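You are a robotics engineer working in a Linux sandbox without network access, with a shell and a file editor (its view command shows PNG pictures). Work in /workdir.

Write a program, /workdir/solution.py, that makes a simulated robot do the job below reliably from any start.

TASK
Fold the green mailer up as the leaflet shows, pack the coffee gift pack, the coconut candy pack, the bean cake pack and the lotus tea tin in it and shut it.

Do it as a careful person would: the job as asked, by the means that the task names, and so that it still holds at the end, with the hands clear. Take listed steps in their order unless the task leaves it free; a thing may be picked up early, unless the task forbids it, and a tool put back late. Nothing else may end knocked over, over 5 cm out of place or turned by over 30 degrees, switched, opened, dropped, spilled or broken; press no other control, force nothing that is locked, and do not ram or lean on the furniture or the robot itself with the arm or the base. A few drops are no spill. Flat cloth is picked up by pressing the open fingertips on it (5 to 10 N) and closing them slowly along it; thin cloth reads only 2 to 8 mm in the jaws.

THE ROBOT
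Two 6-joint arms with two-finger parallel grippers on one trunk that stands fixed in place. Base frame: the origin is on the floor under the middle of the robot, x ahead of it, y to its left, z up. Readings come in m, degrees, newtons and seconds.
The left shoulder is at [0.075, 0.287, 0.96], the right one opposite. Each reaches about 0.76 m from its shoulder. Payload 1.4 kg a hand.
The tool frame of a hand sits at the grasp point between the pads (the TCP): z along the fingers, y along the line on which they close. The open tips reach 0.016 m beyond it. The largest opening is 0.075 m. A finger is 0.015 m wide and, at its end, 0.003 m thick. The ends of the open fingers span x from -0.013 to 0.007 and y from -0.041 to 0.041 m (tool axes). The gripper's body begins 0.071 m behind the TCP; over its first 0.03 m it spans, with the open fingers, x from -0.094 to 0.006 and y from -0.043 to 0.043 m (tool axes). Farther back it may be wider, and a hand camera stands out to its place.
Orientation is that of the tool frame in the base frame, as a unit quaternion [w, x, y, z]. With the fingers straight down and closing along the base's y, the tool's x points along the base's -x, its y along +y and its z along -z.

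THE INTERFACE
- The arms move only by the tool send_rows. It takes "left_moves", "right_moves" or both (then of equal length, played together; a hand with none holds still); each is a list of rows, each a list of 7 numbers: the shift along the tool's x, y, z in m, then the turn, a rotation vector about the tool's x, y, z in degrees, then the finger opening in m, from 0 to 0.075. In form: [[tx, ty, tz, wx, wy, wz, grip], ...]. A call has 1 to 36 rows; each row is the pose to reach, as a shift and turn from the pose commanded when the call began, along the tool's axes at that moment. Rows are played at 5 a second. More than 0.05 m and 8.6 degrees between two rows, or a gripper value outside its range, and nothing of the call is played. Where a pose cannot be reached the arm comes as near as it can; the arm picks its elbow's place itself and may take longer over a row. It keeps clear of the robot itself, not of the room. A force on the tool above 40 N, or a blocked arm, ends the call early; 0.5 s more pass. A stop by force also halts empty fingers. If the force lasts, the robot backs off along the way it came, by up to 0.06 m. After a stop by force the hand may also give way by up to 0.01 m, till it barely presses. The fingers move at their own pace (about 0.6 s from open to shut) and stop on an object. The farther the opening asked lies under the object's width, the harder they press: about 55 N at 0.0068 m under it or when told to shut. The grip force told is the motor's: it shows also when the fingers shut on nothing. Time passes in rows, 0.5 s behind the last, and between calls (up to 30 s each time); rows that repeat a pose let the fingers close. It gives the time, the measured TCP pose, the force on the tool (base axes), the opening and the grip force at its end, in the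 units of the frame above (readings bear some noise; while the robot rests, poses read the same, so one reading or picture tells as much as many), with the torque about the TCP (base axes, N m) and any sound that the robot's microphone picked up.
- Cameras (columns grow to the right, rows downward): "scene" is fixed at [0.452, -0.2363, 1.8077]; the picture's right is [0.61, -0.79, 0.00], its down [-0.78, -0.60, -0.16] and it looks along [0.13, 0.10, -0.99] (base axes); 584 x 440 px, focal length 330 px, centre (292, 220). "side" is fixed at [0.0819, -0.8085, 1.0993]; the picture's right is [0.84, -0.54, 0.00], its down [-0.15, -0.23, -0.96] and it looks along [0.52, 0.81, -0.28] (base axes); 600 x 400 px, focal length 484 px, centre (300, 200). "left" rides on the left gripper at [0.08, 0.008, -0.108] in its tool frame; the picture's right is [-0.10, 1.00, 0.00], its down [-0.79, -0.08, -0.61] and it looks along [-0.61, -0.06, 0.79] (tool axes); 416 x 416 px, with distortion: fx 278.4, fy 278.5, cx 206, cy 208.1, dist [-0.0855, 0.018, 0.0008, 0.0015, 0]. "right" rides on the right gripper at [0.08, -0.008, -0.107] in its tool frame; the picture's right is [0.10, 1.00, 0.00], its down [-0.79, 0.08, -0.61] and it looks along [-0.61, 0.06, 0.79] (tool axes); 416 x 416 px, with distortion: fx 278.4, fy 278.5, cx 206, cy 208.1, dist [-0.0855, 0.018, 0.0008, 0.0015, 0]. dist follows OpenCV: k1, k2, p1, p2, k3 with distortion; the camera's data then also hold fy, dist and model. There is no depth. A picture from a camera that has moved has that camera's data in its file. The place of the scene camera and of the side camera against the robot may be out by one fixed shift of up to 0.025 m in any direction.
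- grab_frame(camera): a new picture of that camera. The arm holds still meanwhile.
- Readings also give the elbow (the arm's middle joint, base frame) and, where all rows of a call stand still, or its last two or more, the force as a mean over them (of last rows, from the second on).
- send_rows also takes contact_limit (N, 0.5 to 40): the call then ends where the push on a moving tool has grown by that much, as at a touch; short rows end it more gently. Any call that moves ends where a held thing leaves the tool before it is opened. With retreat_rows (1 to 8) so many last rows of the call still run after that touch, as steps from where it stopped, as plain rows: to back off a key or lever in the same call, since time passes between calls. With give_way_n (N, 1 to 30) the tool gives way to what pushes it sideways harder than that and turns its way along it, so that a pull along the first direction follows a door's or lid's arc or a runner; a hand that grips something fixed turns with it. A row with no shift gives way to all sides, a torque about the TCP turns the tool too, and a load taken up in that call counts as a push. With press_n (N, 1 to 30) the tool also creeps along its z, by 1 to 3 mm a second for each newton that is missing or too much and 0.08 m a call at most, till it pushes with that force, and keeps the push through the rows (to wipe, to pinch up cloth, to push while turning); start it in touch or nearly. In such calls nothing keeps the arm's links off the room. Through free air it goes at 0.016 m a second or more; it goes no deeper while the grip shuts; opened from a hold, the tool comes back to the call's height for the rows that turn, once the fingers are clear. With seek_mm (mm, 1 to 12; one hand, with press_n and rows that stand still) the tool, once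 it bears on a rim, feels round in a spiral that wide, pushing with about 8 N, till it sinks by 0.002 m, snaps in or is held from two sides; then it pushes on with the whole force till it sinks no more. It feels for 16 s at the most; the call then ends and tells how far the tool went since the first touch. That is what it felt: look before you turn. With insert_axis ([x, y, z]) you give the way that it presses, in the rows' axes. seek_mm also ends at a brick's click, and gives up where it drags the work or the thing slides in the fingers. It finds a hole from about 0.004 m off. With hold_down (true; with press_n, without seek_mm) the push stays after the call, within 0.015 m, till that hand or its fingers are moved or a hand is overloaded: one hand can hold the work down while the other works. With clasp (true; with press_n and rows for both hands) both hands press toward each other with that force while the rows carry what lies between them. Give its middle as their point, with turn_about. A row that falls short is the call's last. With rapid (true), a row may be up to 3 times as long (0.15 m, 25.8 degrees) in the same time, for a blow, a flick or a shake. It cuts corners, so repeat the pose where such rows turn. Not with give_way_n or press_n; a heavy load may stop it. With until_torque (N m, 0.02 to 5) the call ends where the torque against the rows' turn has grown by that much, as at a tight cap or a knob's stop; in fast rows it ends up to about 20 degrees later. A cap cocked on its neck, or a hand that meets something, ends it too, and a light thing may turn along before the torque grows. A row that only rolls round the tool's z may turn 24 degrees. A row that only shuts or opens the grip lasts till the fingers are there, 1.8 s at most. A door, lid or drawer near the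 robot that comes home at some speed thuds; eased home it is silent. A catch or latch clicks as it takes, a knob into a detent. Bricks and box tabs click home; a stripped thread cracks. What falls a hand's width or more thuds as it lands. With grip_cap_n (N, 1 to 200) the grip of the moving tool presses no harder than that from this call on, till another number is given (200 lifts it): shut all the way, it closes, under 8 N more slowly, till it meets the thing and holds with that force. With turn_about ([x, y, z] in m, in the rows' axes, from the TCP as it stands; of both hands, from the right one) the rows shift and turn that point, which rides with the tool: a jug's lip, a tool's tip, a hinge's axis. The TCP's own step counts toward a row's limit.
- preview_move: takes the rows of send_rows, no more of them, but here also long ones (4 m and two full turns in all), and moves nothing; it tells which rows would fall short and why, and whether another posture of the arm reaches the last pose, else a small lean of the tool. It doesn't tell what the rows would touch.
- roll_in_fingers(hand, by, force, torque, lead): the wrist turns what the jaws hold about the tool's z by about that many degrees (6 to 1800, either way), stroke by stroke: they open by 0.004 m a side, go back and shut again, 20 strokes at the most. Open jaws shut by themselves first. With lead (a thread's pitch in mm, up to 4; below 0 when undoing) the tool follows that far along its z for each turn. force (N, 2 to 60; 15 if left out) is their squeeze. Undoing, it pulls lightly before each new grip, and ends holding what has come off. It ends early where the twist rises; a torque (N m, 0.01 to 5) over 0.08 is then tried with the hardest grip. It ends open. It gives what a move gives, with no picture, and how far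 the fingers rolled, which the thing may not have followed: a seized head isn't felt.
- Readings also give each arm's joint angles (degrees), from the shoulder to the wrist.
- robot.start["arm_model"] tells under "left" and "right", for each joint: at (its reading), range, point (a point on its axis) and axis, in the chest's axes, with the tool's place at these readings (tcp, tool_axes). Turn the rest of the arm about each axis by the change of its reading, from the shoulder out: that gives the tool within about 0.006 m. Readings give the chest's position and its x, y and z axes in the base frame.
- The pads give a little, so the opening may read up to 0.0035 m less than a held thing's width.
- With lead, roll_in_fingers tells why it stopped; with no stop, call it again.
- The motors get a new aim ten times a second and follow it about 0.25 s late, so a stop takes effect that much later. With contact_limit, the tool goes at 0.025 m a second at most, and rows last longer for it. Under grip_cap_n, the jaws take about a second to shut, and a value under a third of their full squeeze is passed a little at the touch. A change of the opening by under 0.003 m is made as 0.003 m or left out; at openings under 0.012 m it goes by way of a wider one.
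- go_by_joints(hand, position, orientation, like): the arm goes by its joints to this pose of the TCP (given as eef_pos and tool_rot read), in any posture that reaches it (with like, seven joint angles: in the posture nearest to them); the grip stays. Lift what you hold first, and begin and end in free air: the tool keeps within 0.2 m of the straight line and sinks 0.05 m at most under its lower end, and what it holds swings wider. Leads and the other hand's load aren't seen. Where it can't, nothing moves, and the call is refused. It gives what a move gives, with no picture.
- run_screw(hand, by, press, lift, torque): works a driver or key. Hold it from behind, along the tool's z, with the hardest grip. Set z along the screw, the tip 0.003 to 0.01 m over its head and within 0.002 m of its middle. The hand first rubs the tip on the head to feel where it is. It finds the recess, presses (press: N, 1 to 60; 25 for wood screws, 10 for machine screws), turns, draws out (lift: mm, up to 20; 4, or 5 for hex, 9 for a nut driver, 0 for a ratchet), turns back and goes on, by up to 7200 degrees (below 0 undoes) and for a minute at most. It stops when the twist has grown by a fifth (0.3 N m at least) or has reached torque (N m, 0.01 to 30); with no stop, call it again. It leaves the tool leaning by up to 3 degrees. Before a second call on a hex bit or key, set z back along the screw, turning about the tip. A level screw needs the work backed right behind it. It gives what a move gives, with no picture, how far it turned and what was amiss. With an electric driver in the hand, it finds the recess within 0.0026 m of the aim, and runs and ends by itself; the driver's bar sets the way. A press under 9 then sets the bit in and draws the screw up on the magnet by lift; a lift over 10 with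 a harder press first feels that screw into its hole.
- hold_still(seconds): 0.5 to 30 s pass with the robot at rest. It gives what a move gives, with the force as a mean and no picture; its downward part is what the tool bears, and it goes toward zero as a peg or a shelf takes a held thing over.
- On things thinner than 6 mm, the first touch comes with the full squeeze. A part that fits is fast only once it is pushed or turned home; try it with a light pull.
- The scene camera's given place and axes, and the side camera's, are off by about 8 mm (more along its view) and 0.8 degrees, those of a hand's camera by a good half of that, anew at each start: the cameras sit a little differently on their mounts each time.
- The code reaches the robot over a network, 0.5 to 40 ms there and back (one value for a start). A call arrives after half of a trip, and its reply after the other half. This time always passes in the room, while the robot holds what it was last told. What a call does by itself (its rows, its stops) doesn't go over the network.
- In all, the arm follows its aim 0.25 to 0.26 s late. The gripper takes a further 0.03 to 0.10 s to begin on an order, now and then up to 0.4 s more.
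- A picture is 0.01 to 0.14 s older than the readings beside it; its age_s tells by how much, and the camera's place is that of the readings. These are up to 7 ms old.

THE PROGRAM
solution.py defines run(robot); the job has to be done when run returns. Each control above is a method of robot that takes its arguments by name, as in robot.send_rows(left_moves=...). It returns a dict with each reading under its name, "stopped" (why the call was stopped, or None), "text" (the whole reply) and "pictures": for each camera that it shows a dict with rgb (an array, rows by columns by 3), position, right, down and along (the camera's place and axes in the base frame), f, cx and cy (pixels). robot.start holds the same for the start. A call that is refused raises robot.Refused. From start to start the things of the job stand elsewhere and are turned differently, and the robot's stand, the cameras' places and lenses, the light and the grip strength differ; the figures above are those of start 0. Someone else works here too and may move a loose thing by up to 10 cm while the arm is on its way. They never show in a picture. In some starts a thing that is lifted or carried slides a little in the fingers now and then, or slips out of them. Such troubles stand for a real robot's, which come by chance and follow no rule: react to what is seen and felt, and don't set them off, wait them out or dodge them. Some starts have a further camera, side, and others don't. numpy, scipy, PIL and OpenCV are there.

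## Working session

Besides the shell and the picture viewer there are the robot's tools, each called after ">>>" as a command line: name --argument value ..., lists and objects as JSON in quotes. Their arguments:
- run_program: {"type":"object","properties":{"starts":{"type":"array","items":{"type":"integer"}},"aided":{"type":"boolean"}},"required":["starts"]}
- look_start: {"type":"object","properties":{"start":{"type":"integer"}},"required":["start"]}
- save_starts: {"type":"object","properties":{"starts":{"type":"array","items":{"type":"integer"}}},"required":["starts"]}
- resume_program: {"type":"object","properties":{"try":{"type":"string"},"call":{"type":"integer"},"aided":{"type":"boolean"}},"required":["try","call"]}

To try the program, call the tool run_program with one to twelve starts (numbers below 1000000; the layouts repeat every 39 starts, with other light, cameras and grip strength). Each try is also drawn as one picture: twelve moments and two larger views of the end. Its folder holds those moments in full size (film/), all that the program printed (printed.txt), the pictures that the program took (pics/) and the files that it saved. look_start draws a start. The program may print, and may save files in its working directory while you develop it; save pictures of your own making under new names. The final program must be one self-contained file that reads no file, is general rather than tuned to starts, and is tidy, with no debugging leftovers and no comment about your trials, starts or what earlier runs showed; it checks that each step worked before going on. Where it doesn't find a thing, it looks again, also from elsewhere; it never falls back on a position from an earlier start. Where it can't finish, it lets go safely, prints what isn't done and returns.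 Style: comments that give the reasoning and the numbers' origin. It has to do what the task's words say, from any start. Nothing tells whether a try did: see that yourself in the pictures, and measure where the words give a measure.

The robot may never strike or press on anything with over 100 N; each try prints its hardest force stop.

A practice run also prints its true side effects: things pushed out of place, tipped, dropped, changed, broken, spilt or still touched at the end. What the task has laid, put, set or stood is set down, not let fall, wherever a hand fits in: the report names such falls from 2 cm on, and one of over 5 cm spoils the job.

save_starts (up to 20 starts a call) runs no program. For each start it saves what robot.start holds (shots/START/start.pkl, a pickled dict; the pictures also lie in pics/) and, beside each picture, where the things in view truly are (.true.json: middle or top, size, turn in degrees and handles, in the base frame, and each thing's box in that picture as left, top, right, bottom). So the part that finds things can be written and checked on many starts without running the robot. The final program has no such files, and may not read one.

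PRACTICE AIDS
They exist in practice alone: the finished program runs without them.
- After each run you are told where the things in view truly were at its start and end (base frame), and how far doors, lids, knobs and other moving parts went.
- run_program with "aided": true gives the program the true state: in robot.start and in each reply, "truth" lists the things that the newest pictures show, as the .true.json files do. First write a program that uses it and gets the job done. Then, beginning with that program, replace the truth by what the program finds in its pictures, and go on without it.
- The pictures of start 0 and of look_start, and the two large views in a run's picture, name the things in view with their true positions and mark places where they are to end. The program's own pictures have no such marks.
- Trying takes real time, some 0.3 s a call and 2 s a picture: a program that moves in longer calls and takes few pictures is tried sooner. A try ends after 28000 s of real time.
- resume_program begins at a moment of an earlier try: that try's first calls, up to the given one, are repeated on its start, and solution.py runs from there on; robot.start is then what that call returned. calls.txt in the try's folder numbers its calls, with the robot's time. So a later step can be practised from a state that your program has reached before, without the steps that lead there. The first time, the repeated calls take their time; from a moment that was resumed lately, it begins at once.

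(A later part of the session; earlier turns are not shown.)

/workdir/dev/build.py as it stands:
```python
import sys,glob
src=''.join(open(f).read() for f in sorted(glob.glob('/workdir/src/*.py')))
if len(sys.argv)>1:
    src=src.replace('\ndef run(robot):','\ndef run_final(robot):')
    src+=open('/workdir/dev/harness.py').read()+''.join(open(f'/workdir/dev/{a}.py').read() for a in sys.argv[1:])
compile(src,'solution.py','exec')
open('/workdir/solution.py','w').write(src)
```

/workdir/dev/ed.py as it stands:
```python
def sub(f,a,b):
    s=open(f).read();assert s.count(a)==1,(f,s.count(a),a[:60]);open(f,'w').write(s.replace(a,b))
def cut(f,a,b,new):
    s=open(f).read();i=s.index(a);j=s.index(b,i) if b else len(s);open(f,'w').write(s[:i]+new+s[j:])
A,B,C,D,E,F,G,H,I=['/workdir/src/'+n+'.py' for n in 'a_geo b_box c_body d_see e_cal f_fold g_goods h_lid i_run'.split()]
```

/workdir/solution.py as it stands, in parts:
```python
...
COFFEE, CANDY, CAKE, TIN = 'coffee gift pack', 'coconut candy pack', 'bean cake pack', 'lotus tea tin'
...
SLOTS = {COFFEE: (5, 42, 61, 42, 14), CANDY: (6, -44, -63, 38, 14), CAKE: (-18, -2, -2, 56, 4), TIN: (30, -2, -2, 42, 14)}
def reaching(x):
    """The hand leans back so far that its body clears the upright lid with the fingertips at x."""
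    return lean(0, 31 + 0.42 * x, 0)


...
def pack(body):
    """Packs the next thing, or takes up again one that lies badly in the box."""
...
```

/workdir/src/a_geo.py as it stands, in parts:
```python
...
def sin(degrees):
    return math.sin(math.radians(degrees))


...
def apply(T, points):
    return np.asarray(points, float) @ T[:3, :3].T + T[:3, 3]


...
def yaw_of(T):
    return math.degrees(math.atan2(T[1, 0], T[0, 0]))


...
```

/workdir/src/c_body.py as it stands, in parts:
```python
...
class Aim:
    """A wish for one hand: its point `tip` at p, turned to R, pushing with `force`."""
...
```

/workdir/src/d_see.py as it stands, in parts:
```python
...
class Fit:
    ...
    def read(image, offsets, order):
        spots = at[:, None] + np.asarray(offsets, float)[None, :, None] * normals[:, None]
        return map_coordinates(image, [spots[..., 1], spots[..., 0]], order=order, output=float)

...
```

```bash
cd /workdir && for s in 36 29 14; do echo == $s; tail -n 22 runs/084_start$s/printed.txt | cut -c1-220; done; cat src/g_goods.py
```

```text
== 36
== 29
Setback: the coffee gift pack is not where it was seen.
== 14


# ---------------------------------------------------------------- seeing the goods

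COFFEE, CANDY, CAKE, TIN = 'coffee gift pack', 'coconut candy pack', 'bean cake pack', 'lotus tea tin'
# Length, width and height as they lie.
SIZES = {COFFEE: (80, 42, 22), CANDY: (66, 38, 18), CAKE: (56, 36, 18), TIN: (42, 42, 21)}
CELL = 2.0


def ramp(values, none, full):
    return np.clip((values - none) / (full - none), 0, 1)


def disc(size):
    return cv2.getStructuringElement(cv2.MORPH_ELLIPSE, (size, size))


def likeness(name, light, green, yellow):
    """How much each spot has this thing's colours, from the logarithms of its brightness and colour
    ratios against the table's. Measured: coffee -0.6, -0.05, 0; cake -0.3, -0.5, -0.1; candy
    0.65, 0.24, -0.2; the tin's rim 0.1, -0.1, -0.3. Sheen takes them all toward white."""
    if name == COFFEE:
        return ramp(np.abs(cv2.blur(green, (5, 5))), 0.2, 0.12) * ramp(cv2.blur(light, (5, 5)), 0.35, 0.15)
    if name == CAKE:
        return ramp(green, -0.06, -0.18) * ramp(yellow - green / 2, -0.16, -0.04)
    if name == CANDY:
        return ramp(light, -0.3, 0.1) * ramp(green, 0.05, 0.15) * ramp(yellow, -0.03, -0.1) * ramp(yellow, -0.45, -0.35)
    return ramp(yellow - green / 2, -0.1, -0.2) * ramp(green, 0.16, 0.06) * ramp(yellow, -0.12, -0.22)


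def outline(name, angle, slant=(0, 0)):
    """A thing's shape on a grid of cells, and a ring round it. Seen at a slant, its top and
    its foot lie that far from its middle."""
    length, width, _ = SIZES[name]
    rim = ([(cos(a) * width / 2, sin(a) * width / 2) for a in range(0, 360, 15)] if name == TIN else
           [(x * length / 2, y * width / 2) for x in (-1, 1) for y in (-1, 1)])
    rim = np.array(rim) @ rot_z(angle)[:2, :2].T
    corners = cv2.convexHull(np.int32((np.vstack([rim + slant, rim - slant])[:, ::-1] / CELL + 40) * 4 + 2))
    shape = cv2.resize(cv2.fillPoly(np.zeros((324, 324), np.float32), [corners], 1.0), (81, 81), interpolation=cv2.INTER_AREA)
    return shape, cv2.dilate(shape, disc(13)) - cv2.dilate(shape, disc(5))


def coffee_print(angle):
    """The frame and the letters on the coffee pack as measured on pictures, drawn 4 dots to the mm."""
    ink = cv2.rectangle(np.zeros((648, 648), np.uint8), (176, 251), (472, 397), 255, 5)
    for text, at, size, stroke in (('CA', (196, 326), 2.25, 11), ('PHE', (311, 326), 2.25, 11), ('40g', (290, 366), 1.15, 5)):
        cv2.putText(ink, text, at, cv2.FONT_HERSHEY_SIMPLEX, size, 255, stroke)
    ink = cv2.warpAffine(ink, cv2.getRotationMatrix2D((323.5, 323.5), angle - 90, 1), ink.shape)
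    return cv2.GaussianBlur(cv2.resize(np.float32(ink), (81, 81), interpolation=cv2.INTER_AREA), (0, 0), 1.0)


def mean_under(image, mask):
    return cv2.matchTemplate(image, mask / mask.sum(), cv2.TM_CCORR)


def correlation(image, pattern, mask):
    pattern = mask * (pattern - (mask * pattern).sum() / mask.sum())
    spread = np.maximum(mean_under(image * image, mask) - mean_under(image, mask) ** 2, 0.06 ** 2)   # more than the grain's
    return cv2.matchTemplate(image, pattern, cv2.TM_CCORR) / np.sqrt(spread * mask.sum() * (pattern ** 2).sum())


def spot(picture, name, near, reach, hidden=None):
    """The pose of a thing's foot within `reach` (along x, y) of a point, or None. It has to fill its
    shape with its own colours or with glare, and to have table or card round it. The coffee pack is
    as brown as the table, so it is known by its print. What the mailer `hidden` covers is left out."""
    height = SIZES[name][2] * (1 if name == COFFEE else 0.5)
    x, y = (centre + CELL * np.arange(-round(r / CELL) - 40, round(r / CELL) + 41) for centre, r in zip(near, reach))
    grid = np.stack([*np.meshgrid(x, y, indexing='ij'), np.full((len(x), len(y)), TABLE + 1 + height)], -1)
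    pixels = picture.project(grid).astype(np.float32)
    pixels[apply(inverse(picture.camera), grid)[..., 2] < 20] = -9
    light, green, yellow, kind = (cv2.remap(image, pixels[..., 0], pixels[..., 1], cv2.INTER_LINEAR)
                                  for image in (picture.logs[..., 1], picture.green, picture.yellow, picture.evidence))
    table, shown = kind < -0.5, light > 1
    if hidden:
        shown &= cv2.remap(picture.silhouette(hidden), pixels[..., 0], pixels[..., 1], cv2.INTER_NEAREST) == 0
    if table.sum() < 300:
        return None
    shade = np.where(table, light, np.median(light[table]))
    light = light - cv2.medianBlur(np.uint8(np.clip(shade * 40, 0, 255)), 61) / np.float32(40)
    green, yellow = green - np.median(green[table]), yellow - np.median(yellow[table])
    own = likeness(name, light, green, yellow) * shown
    glare = ramp(yellow, -0.12, -0.2) * ramp(light, -0.7, -0.4) * (kind < 0.5) * shown
    filled = cv2.morphologyEx(np.maximum(own, glare), cv2.MORPH_CLOSE, disc(5))
    brighter, yellower = (cv2.morphologyEx(image, cv2.MORPH_TOPHAT, disc(9)) for image in (light, yellow))
    marks = ramp(brighter, 0, 1.4) * (1 - likeness(CANDY, light, green, yellow)) + ramp(yellower, 0, 0.5)
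    marks = cv2.GaussianBlur(np.minimum(marks, 0.8), (0, 0), 0.8)

    def score(angle, slant, window):
        shape, ring = outline(name, angle, slant)
        true = mean_under(own[window], shape)
        if name == COFFEE:
            free = ramp(mean_under(np.abs(kind[window]), ring), 0.3, 0.6)
            return correlation(marks[window], coffee_print(angle), shape) * free * ramp(true, 0.12, 0.35)
        free = mean_under((np.abs(kind) * (1 - filled))[window], ring)
        return mean_under(filled[window], shape) * np.sqrt(np.abs(free) * (0.4 + 0.6 * free)) * ramp(true, 0.03, 0.2)

    def best_match(angles, slant, window):
        scores = {angle: score(angle, slant, window) for angle in ((0,) if name == TIN else angles)}
        angle = max(scores, key=lambda a: scores[a].max())
        at = np.unravel_index(scores[angle].argmax(), scores[angle].shape)
        return scores[angle].max(), angle, np.add(at, [w.start for w in window])

    _, angle, at = best_match(range(0, 360, 8) if name == COFFEE else range(-90, 90, 15), (0, 0), (slice(0, None),) * 2)
    ray = grid[at[0] + 40, at[1] + 40] - picture.camera[:3, 3]
    window = tuple(slice(max(0, i - 12), i + 93) for i in at)
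    best, angle, at = best_match(range(angle - 16, angle + 17, 2), ray[:2] / ray[2] * (SIZES[name][2] - height), window)
    picture.score = best
    return on_table(x[at[0] + 40], y[at[1] + 40], angle) if best > (0.55 if name == COFFEE else 0.62) else None


# ---------------------------------------------------------------- packing

# Everything goes in side by side on the floor, held by jaws that close along the box. For each
# thing: where it is let go (x, y), the y it is then pushed to, the side that the jaws span, and
# their squeeze. The fingers are too thick to set a thing down near a side wall; hence the push.
# Wings and tuck leave x from -50 and y within 90 free. The cake would keep a dent from 7 N on.
SLOTS = {COFFEE: (5, 42, 61, 42, 14), CANDY: (6, -44, -63, 38, 14), CAKE: (-18, -2, -2, 56, 4), TIN: (30, -2, -2, 42, 14)}


def reaching(x):
    """The hand leans back so far that its body clears the upright lid with the fingertips at x."""
    return lean(0, 31 + 0.42 * x, 0)


def grasp(name, place, gap):
    """The hand on a thing that stands at `place`; the aim's point is the middle of its foot."""
    R = reaching(SLOTS[name][0])
    return Aim(place[:3, 3], place[:3, :3] @ R, gap, tip=TIP - R.T @ (2, 0, 7.5))


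def hover(aim):
    return aim.but(45 * UP - 25 * aim.R[:, 2])


def choose_grasp(body, side, name, place, gap=OPEN):
    """Of the turns that give the same grip, the one with most room for the arm. If need be the
    hand comes askew: the closing jaws then set the thing straight."""
    arm, others = body.arms[side], body.other(side).balls()
    frames = np.array(list(body.mailer.frames().values()))

    def room(choice):
        aim = grasp(name, choice[0], gap)
        (q, _, low), (above, _, high) = arm.solve(aim.but(12 * UP)), arm.solve(hover(aim))
        return (min(low, high, 20, *(body.clearance(side, one, gap, frames, others) + 12 for one in (q, above)))
                - abs(yaw_of(choice[0])) / 60 - abs(choice[1]) / 2)

    turns = range(-90, 91, 15) if name == TIN else (-90, 90) if name == CAKE else (0, 180)
    skews = (0, -10, 10, -20, 20) if name in (COFFEE, CANDY) else (0,)
    return max(((place @ pose(R=rot_z(angle + skew)), skew) for angle in turns for skew in skews), key=room)[0]


def follow_box(body):
    """Goes by the scene camera alone only if the box has clearly been moved. False if it is not seen."""
    known = body.mailer
    seen = observe(body)
    if apart(body.mailer.place, known.place) < 12:
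        body.mailer = known
    return seen


def find(body, name, closely):
    """Looks for a thing outside the box with the scene camera, and failing that with the hand cameras."""
    place = None if closely else spot(body.look('scene'), name, (430, -30), (250, 560), body.mailer)
    for y in (330, 170, 470):
        for side, s in SIGN.items():
            if place is None and body.travel(rest=1, **{side: Aim((330, s * y, 960), lean(0, 8, 0), OPEN)}):
                place = spot(body.look(side), name, (430, s * y), (220, 200), body.mailer)
                park(body, side)
    if place is None:
        raise Failed(f'the {name} is not to be seen')
    log('found', name, place[:2, 3], yaw_of(place))
    return place


def approach(body, side, name, place):
    """Brings the hand over a thing and looks, till it is where the hand expects it. Returns its pose."""
    place = choose_grasp(body, side, name, place)
    for _ in range(5):
        above, seen = hover(grasp(name, place, OPEN)), None
        # Glare can blot out a pack's print; from higher up and more upright it lies elsewhere.
        for rise, upright in ((0, 0), (60, 20), (110, 38)):
            view = above.but(rise * UP, R=above.R @ rot_y(upright))
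            if seen is None and body.arms[side].solve(view)[2] > 0 and body.travel(rest=1, **{side: view}):
                seen = spot(body.look(side), name, place[:2, 3], (130, 130), body.mailer)
        if seen is None:
            break
        seen = choose_grasp(body, side, name, seen)
        off, place = inverse(place) @ seen, seen
        log('seen', name, place[:2, 3], yaw_of(place), off[:2, 3])
        if np.linalg.norm(off[:2, 3]) < 15 and abs(yaw_of(off)) < 20:
            return place
    raise Failed(f'the {name} is not where it was seen')


def pick(body, side, name, place, gap):
    aim, (width, squeeze) = grasp(name, place, gap), SLOTS[name][3:]
    body.move(step=12, rest=1, **{side: [hover(aim).but(-20 * UP), aim.but(6 * UP), aim]})
    body.move(**{side: [aim.but(gap=width + 12)]})
    body.move(rest=4, options={'grip_cap_n': squeeze}, **{side: [aim.but(gap=0)]})
    check('grip %.1f' % body.arms[side].gap)
    if abs(body.arms[side].gap - width + 1) > 5:
        raise Failed(f'the jaws missed the {name}')
    body.picked.add(name)
    body.stowed.pop(name, None)
    body.set_down.discard(name)
    body.trail = [aim.but(gap=0)]


def carry(body, side, name, aims, **how):
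    """Moves a held thing. If it meets something, it is taken back the way it came."""
    arm, body.carrying = body.arms[side], True
    try:
        moved = body.move(**{side: aims}, **how)
    finally:
        body.carrying = False
    if 'left the tool' in (body.reply['stopped'] or '') or arm.gap < SLOTS[name][3] - 7:
        raise Failed(f'the {name} slipped out of the fingers')
    body.trail += aims[:-1]
    if not moved or np.linalg.norm(arm.here(aims[-1].tip).p - aims[-1].p) > 14:
        body.move(step=14, **{side: body.trail[::-1]})
        raise Failed(f'the {name} met something on its way')
    body.trail.append(aims[-1])


def in_box(body, name, x, y, z, gap=0):
    return grasp(name, body.mailer.place @ pose((x, y, z)), gap)


def fetch(body, side, name, place):
    """Carries a thing low over the table, so that it has not far to fall, and then over the side wall."""
    x, s = SLOTS[name][0] - 20, SIGN[side]
    # The lid's flat wings stand out to y = 140, and the hand is 43 wide either way.
    start = apply(inverse(body.mailer.place), place[:3, 3])
    lane = s * max(s * start[1], 215)
    lifted = grasp(name, place, 0).but(32 * UP)
    way = [in_box(body, name, *p) for p in ((start[0], lane, 32), (x, lane, 32), (x, s * 180, 36), (x, s * 160, 78))]
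    carry(body, side, name, [lifted, lifted.but(p=way[0].p)] + way[1:])
    follow_box(body)
    carry(body, side, name, [in_box(body, name, x + 8, SLOTS[name][1], 78)], step=14)


def stow(body, side, name):
    """Sets a thing down in the box and pushes it to its place."""
    (x, y, end, width, _), arm = SLOTS[name], body.arms[side]

    def finger(y, z):
        return Aim(apply(body.mailer.place, (x, y, z)), body.mailer.place[:3, :3] @ reaching(x), 0)

    carry(body, side, name, [in_box(body, name, x - 3, y, 68), in_box(body, name, x, y, 35)], step=14)
    carry(body, side, name, [in_box(body, name, x, y, z) for z in (10, CARD - 0.5)], step=6, rest=1)
    check('set down')
    body.move(rest=2, options={'grip_cap_n': 200}, **{side: [in_box(body, name, x, y, CARD, width + 7)]})
    body.move(step=10, **{side: [in_box(body, name, x - 2, y, 34, width + 7)]})
    if end != y:
        way = np.sign(end)
        behind, last = y - way * (width / 2 + 13), end - way * (width / 2 + 3)
        body.move(**{side: [finger(behind, 42)]}, rest=2)
        body.move(step=7, rest=1, **{side: [finger(behind, 11), finger(last, 11)]})
        check('pushed')
        body.move(step=12, **{side: [finger(last - way * 8, 13), finger(last - way * 8, 40)]})
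    body.move(**{side: [arm.aim.but((-20, 0, 70))]})
    body.stowed[name] = pose((x, end, 0), rot_z(90 * (name == CAKE)))
    body.set_down.add(name)


def in_order(body, name):
    """A thing has to be set down, and to lie in its slot while others are still to come. With all
    of them in, it is enough that it leaves room for the wings and the tuck."""
    if name not in body.stowed:
        return False
    place, (x, _, y, _, _), (length, width, _) = body.stowed[name], SLOTS[name], SIZES[name]
    if body.redone.count(name) >= 2:    # more handling would hardly better it
        return True
    if name not in body.set_down:
        return False
    if len(body.stowed) == len(SLOTS):
        front, side = np.abs((place[:2, :2] if name != TIN else np.eye(2))) @ (length / 2, width / 2)
        return place[0, 3] - front > -51 and abs(place[1, 3]) + side < 93
    askew = 0 if name == TIN else abs(sin(yaw_of(place) - 90 * (name == CAKE)))
    return abs(place[0, 3] - x) < 14 and abs(place[1, 3] - y) < 13 and askew < sin(20)


def pack(body):
    """Packs the next thing, or takes up again one that lies badly in the box."""
    name = next(name for name in SLOTS if not in_order(body, name))
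    for side in SIGN:
        if body.mailer.folds[side + ' wing'] > 22:
            hold_wall(Half(body, side))
            flatten_wing(Half(body, side))
            release_wall(Half(body, side))
    park(body)
    inside = name in body.stowed
    place = body.mailer.place @ body.stowed[name] if inside else find(body, name, body.setbacks % 3 == 2)
    side = 'left' if place[1, 3] > body.mailer.place[1, 3] else 'right'
    if inside:
        body.redone.append(name)
        gap = SLOTS[name][3] + 14
        place = choose_grasp(body, side, name, place @ pose(CARD * UP), gap)
        body.travel(**{side: hover(grasp(name, place, gap)).but(30 * UP)})
        pick(body, side, name, place, gap)
        carry(body, side, name, [grasp(name, place, 0).but((-3, 0, 65))], step=12)
    else:
        place = approach(body, side, name, place)
        pick(body, side, name, place, OPEN)
        fetch(body, side, name, place)
    stow(body, side, name)


def all_packed(body):
    """Looks straight down into the box with a hand's camera and notes where the things lie in it."""
    park(body)
    if not follow_box(body):
        recognise(body, lid=4)
    views = []
    for side, tilt in itertools.product(SIGN, (-5, 5, 15)):
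        R = facing(5, tilt)
        views.append((side, Half(body, side).aim((-5, 0, 20) - R @ (330 * unit((-0.36, 0, 1)) + (80, 0, -124)), R, OPEN)))
    side, view = max(views, key=lambda view: min(10, body.arms[view[0]].solve(view[1])[2]))
    body.travel(rest=1, **{side: view})
    picture = body.look(side)
    fit = Fit([picture], body.mailer, place=(6, 2))
    log('inside fit', fit.matched, fit.denied, (inverse(body.mailer.place) @ fit.mailer.place)[:2, 3])
    keep(body, [picture])
    if agrees(fit, 100):
        body.mailer = fit.mailer
    for name in body.picked:
        place = spot(picture, name, body.mailer.place[:2, 3], (45, 85))
        log('  inside', name, '%.2f' % picture.score, None if place is None else ((inverse(body.mailer.place) @ place)[:2, 3], yaw_of(place)))
        if place is not None:
            body.stowed[name] = inverse(body.mailer.place) @ place
        elif name in body.stowed:
            # Shade or glare may keep a thing from being known; it still hides the card where it was put.
            top = [(x, y, 22) for x in range(-14, 15, 4) for y in range(-14, 15, 4)]
            columns, rows = picture.project(apply(body.mailer.place @ body.stowed[name], top)).T
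            if map_coordinates(picture.green, [rows, columns], order=1).mean() > 0.25:
                del body.stowed[name]
    check('packed')
    return all(in_order(body, name) for name in SLOTS)
```

```bash
cd /workdir && cat dev/g.sh dev/go.py; ls runs/084_start36; tail -n 30 solution.py
```

```text
#!/bin/bash
# g.sh RUN from-regex lines [width]
sed -n "/$2/,\$p" /workdir/runs/$1/out.txt | sed -E 's/ (rt|lt|ri|li|ro|lo|lw|rw|back|front|[lr][fb]e)=(8[0-9]|9[0-9])//g; s/\| est\(.*//; s/ t0\)/)/g; s/ +/ /g; s/^ ?([0-9]+) [0-9]+s/\1/; s/array//g; s/(\.[0-9])[0-9]{4,}/\1/g' | grep -vE '^ +~|^ +\^|^checkpoint|press 1(38|43|47)|^Traceback|try: exp|in run$|in experiment$' | head -${3:-40} | cut -c1-${4:-150}
# go.py [run stage] [LAST=n] : builds solution.py for a staged run; with run+stage resumes after that stage's checkpoint
import sys,glob,pickle,subprocess,re
a=[x for x in sys.argv[1:] if '=' not in x];patch=[x for x in sys.argv[1:] if '=' in x]
if a:
    d=glob.glob(f'/workdir/runs/{a[0]}')[0];f=f'{d}/state_{a[1]}.pkl'
    patch.append(f'RESUME={(f,int(a[1])+1)!r}');print('resume',d.split('/')[-1],'call',pickle.load(open(f,'rb'))['n'])
subprocess.run(['python3','/workdir/dev/build.py','xr'],check=True)
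import os
if os.environ.get('HOOK'): patch.append(open('/workdir/dev/'+os.environ['HOOK']+'.py').read())
s=open('/workdir/solution.py').read().replace('#PATCH','\n'.join(patch));open('/workdir/solution.py','w').write(s)
calls.txt
film
film.png
out.txt
pics
printed.txt
solution.py
state_1.pkl
state_2.pkl
state_3.pkl
state_4.pkl
survey_128.pkl
survey_180.pkl
survey_254.pkl
survey_281.pkl
survey_308.pkl
survey_330.pkl
survey_352.pkl
    if os.path.exists(key):
        load_state(b, pickle.load(open(key, 'rb')), True); park(b)
    else:
        B = true_place(spy); calibrate(b); G['gauge'] = pose((B - b.mailer.place)[:3, 3]); pickle.dump(dump_state(b), open(key, 'wb'))
        log('gauge', G['gauge'][:2, 3], '%.1f' % (yaw_of(B) - yaw_of(b.mailer.place)))
    return b
def true_folds(b, names=None):
    b.look('scene'); f = true_state(b.robot)[1]
    b.mailer.folds.update({k: v for k, v in f.items() if k in b.mailer.folds})
def true_mid(spy):
    L=pickle.load(open('/workdir/dev/layouts.pkl','rb'));c=[t for t in spy.start['truth'] if t['name']=='green mailer'][0]['centre']
    l=min(L.values(),key=lambda l:np.hypot(l['green mailer'][0]-c[0]*1e3,l['green mailer'][1]-c[1]*1e3))
    return (l['coffee gift pack'][1]-40+l['coconut candy pack'][1]+33)/2
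def keep(b, pictures):
    box, f = true_state(b.robot); G.setdefault('folds', {}).update(G.get('seen', {}))
    pickle.dump(dict(pics=[dict(rgb=p.rgb, f=p.focal[0], fy=p.focal[1], cx=p.centre[0], cy=p.centre[1], dist=p.dist, camera=p.camera, slack=p.slack) for p in pictures], casts=b.casts,
        place=b.mailer.place, folds=dict(b.mailer.folds), true=inverse(G['gauge']) @ b.robot.place, true_folds={k: v for k, (n, v) in b.robot.folds.items() if n > b.robot.n - 8}), open('survey_%03d.pkl' % b.robot.n, 'wb'))
# staged run
RESUME=None;LAST=99;CAMS='scene'

def experiment(spy):
    b=begin(spy,RESUME and RESUME[0])
    first=RESUME[1] if RESUME else 1
    G.update({'cams':CAMS})
    if 'hook' in globals(): hook(b)
    for i,(name,step) in enumerate(STEPS.items(),1):
        if i<first or i>LAST: continue
        G['show goods']=i==4
        achieve(b,*step);G['show goods']=i>=4
        check('== '+name,'scene');log('   est',{k:round(v) for k,v in b.mailer.folds.items() if v and abs(v-90)>2.5 and k[-3:] not in ('top','ner')});checkpoint(str(i))
```

```bash
cd /workdir && for s in 36 29 14 27; do echo == $s; tail -n 14 runs/084_start$s/out.txt | cut -c1-200; done
```

```text
== 36
   est {'lid': -1}
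Traceback (most recent call last):
  File "solution.py", line 2171, in run
    try: experiment(spy)
         ~~~~~~~~~~^^^^^
  File "solution.py", line 2232, in experiment
    check('== '+name,'scene');log('   est',{k:round(v) for k,v in b.mailer.folds.items() if v and abs(v-90)>2.5 and k[-3:] not in ('top','ner')});checkpoint(str(i))
                                                                                                                                                  ~~~~~~~~~~^^^^^^^^
  File "solution.py", line 2196, in checkpoint
    b = G['b']; pickle.dump(dump_state(b), open(f'state_{name}.pkl', 'wb')); log('checkpoint', name, 'call', b.robot.n)
                ~~~~~~~~~~~^^^^^^^^^^^^^^^^^^^^^^^^^^^^^^^^^^^^^^^^^^^^^^^^
_pickle.PicklingError: Can't pickle <class '<run_path>.Aim'>: import of module '<run_path>' failed

end: calls 354 pics 109 clock 586.8 real 660
== 29
    achieve(b,*step);G['show goods']=i>=4
    ~~~~~~~^^^^^^^^^
  File "solution.py", line 2093, in achieve
    work(body)
    ~~~~^^^^^^
  File "solution.py", line 1747, in pack
    pick(body, side, name, place, OPEN)
    ~~~~^^^^^^^^^^^^^^^^^^^^^^^^^^^^^^^
  File "solution.py", line 1646, in pick
    body.picked.add(name)
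    ^^^^^^^^^^^^^^^
AttributeError: 'list' object has no attribute 'add'

end: calls 291 pics 87 clock 508.6 real 592
== 14
   est {'lid': -1}
Traceback (most recent call last):
  File "solution.py", line 2171, in run
    try: experiment(spy)
         ~~~~~~~~~~^^^^^
  File "solution.py", line 2232, in experiment
    check('== '+name,'scene');log('   est',{k:round(v) for k,v in b.mailer.folds.items() if v and abs(v-90)>2.5 and k[-3:] not in ('top','ner')});checkpoint(str(i))
                                                                                                                                                  ~~~~~~~~~~^^^^^^^^
  File "solution.py", line 2196, in checkpoint
    b = G['b']; pickle.dump(dump_state(b), open(f'state_{name}.pkl', 'wb')); log('checkpoint', name, 'call', b.robot.n)
                ~~~~~~~~~~~^^^^^^^^^^^^^^^^^^^^^^^^^^^^^^^^^^^^^^^^^^^^^^^^
_pickle.PicklingError: Can't pickle <class '<run_path>.Aim'>: import of module '<run_path>' failed

end: calls 467 pics 152 clock 790.6 real 989
== 27
   est {'lid': -1, 'right wing': 15}
Traceback (most recent call last):
  File "solution.py", line 2171, in run
    try: experiment(spy)
         ~~~~~~~~~~^^^^^
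  File "solution.py", line 2232, in experiment
    check('== '+name,'scene');log('   est',{k:round(v) for k,v in b.mailer.folds.items() if v and abs(v-90)>2.5 and k[-3:] not in ('top','ner')});checkpoint(str(i))
                                                                                                                                                  ~~~~~~~~~~^^^^^^^^
  File "solution.py", line 2196, in checkpoint
    b = G['b']; pickle.dump(dump_state(b), open(f'state_{name}.pkl', 'wb')); log('checkpoint', name, 'call', b.robot.n)
                ~~~~~~~~~~~^^^^^^^^^^^^^^^^^^^^^^^^^^^^^^^^^^^^^^^^^^^^^^^^
_pickle.PicklingError: Can't pickle <class '<run_path>.Aim'>: import of module '<run_path>' failed

end: calls 409 pics 131 clock 704.5 real 802
```

```bash
cd /workdir && grep -n "def dump_state" -A22 solution.py; grep -ln "def dump_state" dev/*.py; grep -n "class Body" -A22 src/c_body.py; for s in 36 29 14 27 17 20; do echo == $s; grep -E "SETBACK|inside|found" runs/084_start$s/out.txt | cut -c1-120; done
```

```text
2184:def dump_state(b):
2185-    return dict(arms={h: {k: (v.__dict__ if k == 'aim' else v) for k, v in a.__dict__.items()} for h, a in b.arms.items()}, place=b.mailer.place, folds=b.mailer.folds,
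2186-                rest={k: v for k, v in b.__dict__.items() if k not in ('robot', 'arms', 'mailer', 'reply')}, gauge=G.get('gauge'), n=b.robot.n, extra=G.get('extra'))
2187-def load_state(b, S, cal_only=False):
2188-    for h, a in b.arms.items():
2189-        for k, v in S['arms'][h].items():
2190-            if k == 'aim': v = Aim(**v)
2191-            if not cal_only or k in ('seat', 'offsets', 'mount'): setattr(a, k, v)
2192-        if cal_only: a.aim = a.here()
2193-    b.mailer = Mailer(S['place'], S['folds']); b.__dict__.update(S['rest']); G['gauge'] = S['gauge']; G['extra'] = S.get('extra')
2194-    if not cal_only: b.robot.n = S['n']
2195-def checkpoint(name):
2196-    b = G['b']; pickle.dump(dump_state(b), open(f'state_{name}.pkl', 'wb')); log('checkpoint', name, 'call', b.robot.n)
2197-def begin(spy, resume=None):
2198-    b = G['b'] = Body(spy)
2199-    if resume:
2200-        load_state(b, pickle.load(open(resume, 'rb'))); return b
2201-    key = '/workdir/dev/cal/%.4f_%.4f_%.4f.pkl' % (*spy.start['left_eef_pos'][:2], spy.start['pictures']['scene']['rgb'].mean())
2202-    G['goods'] = [t for t in spy.truth if 'mailer' not in t['name']]
2203-    if os.path.exists(key):
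2204-        load_state(b, pickle.load(open(key, 'rb')), True); park(b)
2205-    else:
2206-        B = true_place(spy); calibrate(b); G['gauge'] = pose((B - b.mailer.place)[:3, 3]); pickle.dump(dump_state(b), open(key, 'wb'))
dev/harness.py
133:class Body:
134-    """Both arms: turns aims into rows and keeps track of what was commanded."""
135-
136-    def __init__(self, robot):
137-        self.robot = robot
138-        self.arms = {side: Arm(side, robot.start) for side in SIGN}
139-        self.mailer = None
140-        self.reply = robot.start
141-        self.clicks = 0
142-        self.locked = set()     # the sides whose tabs have clicked
143-        self.carrying = False
144-        self.picked, self.set_down = set(), set()
145-        self.redone = []        # a thing's name for each time it was taken up again in the box
146-        self.trail = []         # the way that the thing in hand has come
147-        self.stowed = {}        # where things lie in the box, in its frame
148-        self.pressed_shut = False
149-        self.round = self.setbacks = 0      # of the present step: rounds so far, and those that went wrong
150-        self.scene_mount = np.eye(4)
151-        self.casts = dict.fromkeys(('scene', 'left', 'right'), (0.0, 0.0, 0.0))
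152-
153-    def look(self, camera):
154-        data = self.robot.grab_frame(camera=camera)['pictures'][camera]
155-        if camera == 'scene':
== 36
found coffee gift pack [422. 216.] -80.00000000000003
inside fit 202 6 [-0.1 -1.9]
  inside coffee gift pack 0.83 (array([ 5.8, 57.8]), -4.0000000000000195)
found coconut candy pack [ 412. -434.] -96.00000000000001
inside fit 207 2 [ 0.5 -0.5]
  inside coffee gift pack 0.84 (array([ 5.8, 57.9]), -4.0000000000000195)
  inside coconut candy pack 0.90 (array([ -0., -66.]), 10.0)
found bean cake pack [574. 206.] -81.0
inside fit 198 3 [-0.3  0.2]
  inside coffee gift pack 0.85 (array([ 5.8, 57.8]), -4.0000000000000195)
  inside coconut candy pack 0.73 (array([ -0.1, -68. ]), 3.0000000000000004)
  inside bean cake pack 0.79 (array([-22.1,  -1.3]), -88.0)
found lotus tea tin [ 538. -440.] 0.0
inside fit 206 3 [-0.4 -0.1]
  inside coffee gift pack 0.85 (array([ 7.9, 59.8]), -4.0)
  inside coconut candy pack 0.69 (array([ -0.1, -68. ]), 10.0)
  inside bean cake pack 0.66 (array([-22.1,  -1.3]), -88.0)
  inside lotus tea tin 0.43 None
== 29
found coffee gift pack [272. 244.] -108.00000000000001
SETBACK the coffee gift pack is not where it was seen
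inside fit 195 2 [-0.6 -2.5]
found coffee gift pack [272. 244.] -108.00000000000001
== 14
found coffee gift pack [248. 260.] 100.0
inside fit 189 23 [ 1.9 -0.8]
  inside coffee gift pack 0.85 (array([10.2, 56. ]), -5.999999999999997)
found coconut candy pack [ 286. -342.] -79.0
inside fit 177 19 [-0.3  0.3]
  inside coconut candy pack 0.75 (array([  3.8, -66. ]), 8.0)
  inside coffee gift pack 0.87 (array([10.2, 56. ]), -5.999999999999997)
found bean cake pack [382. 300.] 81.0
inside fit 153 34 [-0.9 -0. ]
  inside coconut candy pack 0.70 (array([  3.8, -68. ]), 12.0)
  inside coffee gift pack 0.86 (array([ 8.2, 56. ]), -8.000000000000025)
  inside bean cake pack 0.82 (array([-20. ,  -1.9]), -90.0)
found lotus tea tin [ 384. -374.] 0.0
inside fit 170 34 [-0.7 -1.4]
  inside lotus tea tin 0.52 None
  inside coconut candy pack 0.65 (array([  3.8, -68. ]), 0.0)
  inside coffee gift pack 0.86 (array([10.2, 56. ]), -5.999999999999997)
  inside bean cake pack 0.67 (array([-20. ,  -1.9]), -92.0)
== 27
found coffee gift pack [330. 192.] -109.99999999999999
inside fit 175 4 [-0.6  0.5]
  inside coffee gift pack 0.84 (array([ 7.8, 59.8]), 176.0)
found coconut candy pack [ 308. -480.] 71.0
inside fit 192 13 [0.6 0.1]
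  inside coconut candy pack 0.72 (array([  3.9, -66.2]), 13.0)
  inside coffee gift pack 0.84 (array([ 5.9, 59.8]), 176.0)
found bean cake pack [474. 182.] 73.0
inside fit 194 7 [-0.3 -0.2]
  inside coconut candy pack 0.65 (array([  5.9, -68.2]), 13.0)
  inside bean cake pack 0.82 (array([-22.1,  -1.3]), -90.0)
  inside coffee gift pack 0.85 (array([ 7.9, 59.8]), 176.0)
found lotus tea tin [ 440. -436.] 0.0
inside fit 196 1 [ 0.  -0.6]
  inside coconut candy pack 0.56 None
  inside lotus tea tin 0.54 None
  inside bean cake pack 0.70 (array([-24. ,  -1.3]), -90.0)
  inside coffee gift pack 0.88 (array([ 7.8, 59.8]), 176.0)
SETBACK the jaws missed the coconut candy pack
inside fit 142 9 [0.1 3.3]
  inside coconut candy pack 0.79 (array([ 18.5, -63.6]), 29.999999999999996)
  inside lotus tea tin 0.77 (array([24.3, -1.3]), 0.0)
  inside bean cake pack 0.79 (array([-22.3,   0.9]), -79.0)
  inside coffee gift pack 0.78 (array([ 5.8, 62.2]), -172.0)
== 17
found coffee gift pack [334. 182.] -80.00000000000003
inside fit 203 9 [ 1.1 -3.3]
  inside coffee gift pack 0.85 (array([ 5.7, 57.9]), -5.999999999999997)
found coconut candy pack [ 326. -418.] 73.0
inside fit 190 16 [1.3 1.2]
  inside coconut candy pack 0.69 (array([  5.7, -72.2]), 7.0)
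  inside coffee gift pack 0.85 (array([ 5.9, 57.8]), -5.999999999999997)
found bean cake pack [466. 188.] 59.99999999999999
SETBACK the bean cake pack slipped out of the fingers
inside fit 202 15 [-1.2  0.2]
  inside bean cake pack 0.11 None
  inside coconut candy pack 0.68 (array([  5.8, -70.2]), 3.0000000000000004)
  inside coffee gift pack 0.84 (array([ 5.8, 59.8]), -5.999999999999997)
found bean cake pack [370. 182.] -90.0
inside fit 200 15 [ 0.1 -0. ]
  inside bean cake pack 0.82 (array([-22. ,  -1.3]), -90.0)
  inside coconut candy pack 0.62 (array([  5.9, -70.2]), 7.0)
  inside coffee gift pack 0.84 (array([ 5.8, 59.9]), -5.999999999999997)
found lotus tea tin [ 444. -462.] 0.0
inside fit 199 12 [0.2 0.3]
  inside bean cake pack 0.79 (array([-22.1,  -3.3]), -88.0)
  inside coconut candy pack 0.61 None
  inside lotus tea tin 0.62 None
  inside coffee gift pack 0.82 (array([ 5.9, 59.8]), -5.999999999999997)
== 20
found coffee gift pack [312. 206.] -78.0
inside fit 167 1 [1.6 0.6]
  inside coffee gift pack 0.82 (array([ 6.9, 55.9]), -5.999999999999997)
found coconut candy pack [ 304. -478.] 77.0
inside fit 183 0 [0.6 0.4]
  inside coconut candy pack 0.61 None
  inside coffee gift pack 0.84 (array([ 7. , 55.9]), -5.999999999999997)
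found bean cake pack [456. 214.] -71.0
inside fit 177 1 [ 1.3 -0.5]
  inside coconut candy pack 0.56 None
  inside bean cake pack 0.80 (array([-22. ,  -1.5]), -92.0)
  inside coffee gift pack 0.83 (array([ 7.3, 57.8]), -5.999999999999997)
found lotus tea tin [ 448. -444.] 0.0
SETBACK the jaws missed the lotus tea tin
inside fit 165 1 [-1.3 -1.3]
  inside coconut candy pack 0.56 None
  inside bean cake pack 0.80 (array([-22. ,   0.4]), -90.0)
  inside coffee gift pack 0.84 (array([ 7.1, 57.9]), -5.999999999999997)
found lotus tea tin [ 494. -392.] 0.0
inside fit 183 1 [-0.5  0.8]
  inside lotus tea tin 0.54 None
  inside coconut candy pack 0.54 None
  inside bean cake pack 0.67 (array([-22. ,  -1.6]), -92.0)
  inside coffee gift pack 0.80 (array([ 7. , 57.9]), -4.0000000000000195)
```

```bash
cd /workdir && python3 - <<'E'
exec(open('/workdir/dev/ed.py').read())
sub('/workdir/dev/harness.py',"if k not in ('robot', 'arms', 'mailer', 'reply')}","if k not in ('robot', 'arms', 'mailer', 'reply', 'trail')}")
sub('/workdir/dev/harness.py',"b.__dict__.update(S['rest']);","b.__dict__.update({k: v for k, v in S['rest'].items() if not cal_only or k in ('scene_mount', 'casts')});")
cut(G,"    if len(body.stowed) == len(SLOTS):","def pack(body)","""    askew = 0 if name == TIN else abs(sin(yaw_of(place) - 90 * (name == CAKE)))
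    in_slot = abs(place[0, 3] - x) < 14 and abs(place[1, 3] - y) < 13 and askew < sin(20)
    front, side = np.abs(place[:2, :2] if name != TIN else np.eye(2)) @ (length / 2, width / 2)
    return in_slot or len(body.stowed) == len(SLOTS) and place[0, 3] - front > -51 and abs(place[1, 3]) + side < 93


""")
sub(G,"""        return Aim(apply(body.mailer.place, (x, y, z)), body.mailer.place[:3, :3] @ reaching(x), 0)""",
"""        \"\"\"It leans, and so bears on the thing some 4 mm nearer than its tip is.\"\"\"
        return Aim(apply(body.mailer.place, (x + 4, y, z)), body.mailer.place[:3, :3] @ reaching(x + 4), 0)""")
E
grep -n "found coffee" -A14 runs/084_start29/out.txt | cut -c1-170 | head -40; grep -n "found lotus" -A30 runs/084_start27/out.txt | cut -c1-200 | tail -22
```

```text
79:found coffee gift pack [272. 244.] -108.00000000000001
80-seen coffee gift pack [270. 238.] -94.0 [-6.2 -1.1]
81-seen coffee gift pack [272. 238.] 64.00000000000003 [-0.1  2. ]
82-seen coffee gift pack [270. 238.] -94.0 [-0.9  1.8]
83-seen coffee gift pack [272. 238.] 64.00000000000003 [-0.1  2. ]
84-seen coffee gift pack [270. 238.] -94.0 [-0.9  1.8]
85-SETBACK the coffee gift pack is not where it was seen
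86-observe 240 5 1
87-inside fit 195 2 [-0.6 -2.5]
88-274  465s packed | l[-20  53 197] | tf=-1 lid=-1 lw=-2 lt=81 li=98 lfe=90 lo=90 front=89 lbe=90 back=89 box(393 -94 0 y0 t0) | est(392 -92 y1.6)
89:found coffee gift pack [272. 244.] -108.00000000000001
90-seen coffee gift pack [270. 238.] -94.0 [-6.2 -1.1]
91-seen coffee gift pack [272. 238.] 64.00000000000003 [-0.1  2. ]
92-seen coffee gift pack [270. 238.] -94.0 [-0.9  1.8]
93-seen coffee gift pack [272. 238.] -94.0 [-0.1  2. ]
94-291  509s grip 42.2 | | lfe=90 lo=90 lt=81 li=98 lbe=90 lw=-2 front=89 back=89 box(393 -94 0 y0 t0) | est(392 -92 y1.6)
95-Traceback (most recent call last):
96-  File "solution.py", line 2171, in run
97-    try: experiment(spy)
98-         ~~~~~~~~~~^^^^^
99-  File "solution.py", line 2231, in experiment
100-    achieve(b,*step);G['show goods']=i>=4
101-    ~~~~~~~^^^^^^^^^
102-  File "solution.py", line 2093, in achieve
103-    work(body)
125-  inside bean cake pack 0.70 (array([-24. ,  -1.3]), -90.0)
126-  inside coffee gift pack 0.88 (array([ 7.8, 59.8]), 176.0)
127-392  673s packed | l[-18  77 191] | tf=-1 lw=-2 lid=-1 lt=83 li=96 lo=90 lfe=90 lbe=90 front=89 back=89 coff(8 60 14 y-5 t0) coco(7 -62 12 y7 t0) bean(-21 -1 12 y89 t0) lotu(24 -4 13 y0 t0) box(39
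128-398  691s grip 0.0 | r[ 30 -61  17] | rfe=90 ri=93 ro=90 rt=86 front=89 rbe=90 back=90 rw=11 li=96 coff(8 60 14 y-5 t0) coco(18 -67 12 y14 t0) bean(-21 -0 12 y-90 t0) lotu(25 -3 13 y1 t0) box(432 
129-SETBACK the jaws missed the coconut candy pack
130-observe 397 39 78
131-inside fit 142 9 [0.1 3.3]
132-  inside coconut candy pack 0.79 (array([ 18.5, -63.6]), 29.999999999999996)
133-  inside lotus tea tin 0.77 (array([24.3, -1.3]), 0.0)
134-  inside bean cake pack 0.79 (array([-22.3,   0.9]), -79.0)
135-  inside coffee gift pack 0.78 (array([ 5.8, 62.2]), -172.0)
136-408  704s packed | r[-23 -18 207] | tf=-1 rw=11 rt=86 lw=-2 front=89 lt=83 ri=93 back=90 rfe=90 coff(8 60 14 y-5 t0) coco(18 -67 12 y14 t0) bean(-21 -0 12 y-90 t0) lotu(25 -3 13 y1 t0) box(432 -14
137-409  704s == the four things packed | r[-23 -18 207] | tf=-1 rw=11 rt=86 lw=-2 front=89 lt=83 ri=93 back=90 rfe=90 coff(8 60 14 y-5 t0) coco(18 -67 12 y14 t0) bean(-21 -0 12 y-90 t0) lotu(25 -3 13
138-   est {'lid': -1, 'right wing': 15}
139-Traceback (most recent call last):
140-  File "solution.py", line 2171, in run
141-    try: experiment(spy)
142-         ~~~~~~~~~~^^^^^
143-  File "solution.py", line 2232, in experiment
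144-    check('== '+name,'scene');log('   est',{k:round(v) for k,v in b.mailer.folds.items() if v and abs(v-90)>2.5 and k[-3:] not in ('top','ner')});checkpoint(str(i))
145-                                                                                                                                                  ~~~~~~~~~~^^^^^^^^
146-  File "solution.py", line 2196, in checkpoint
```

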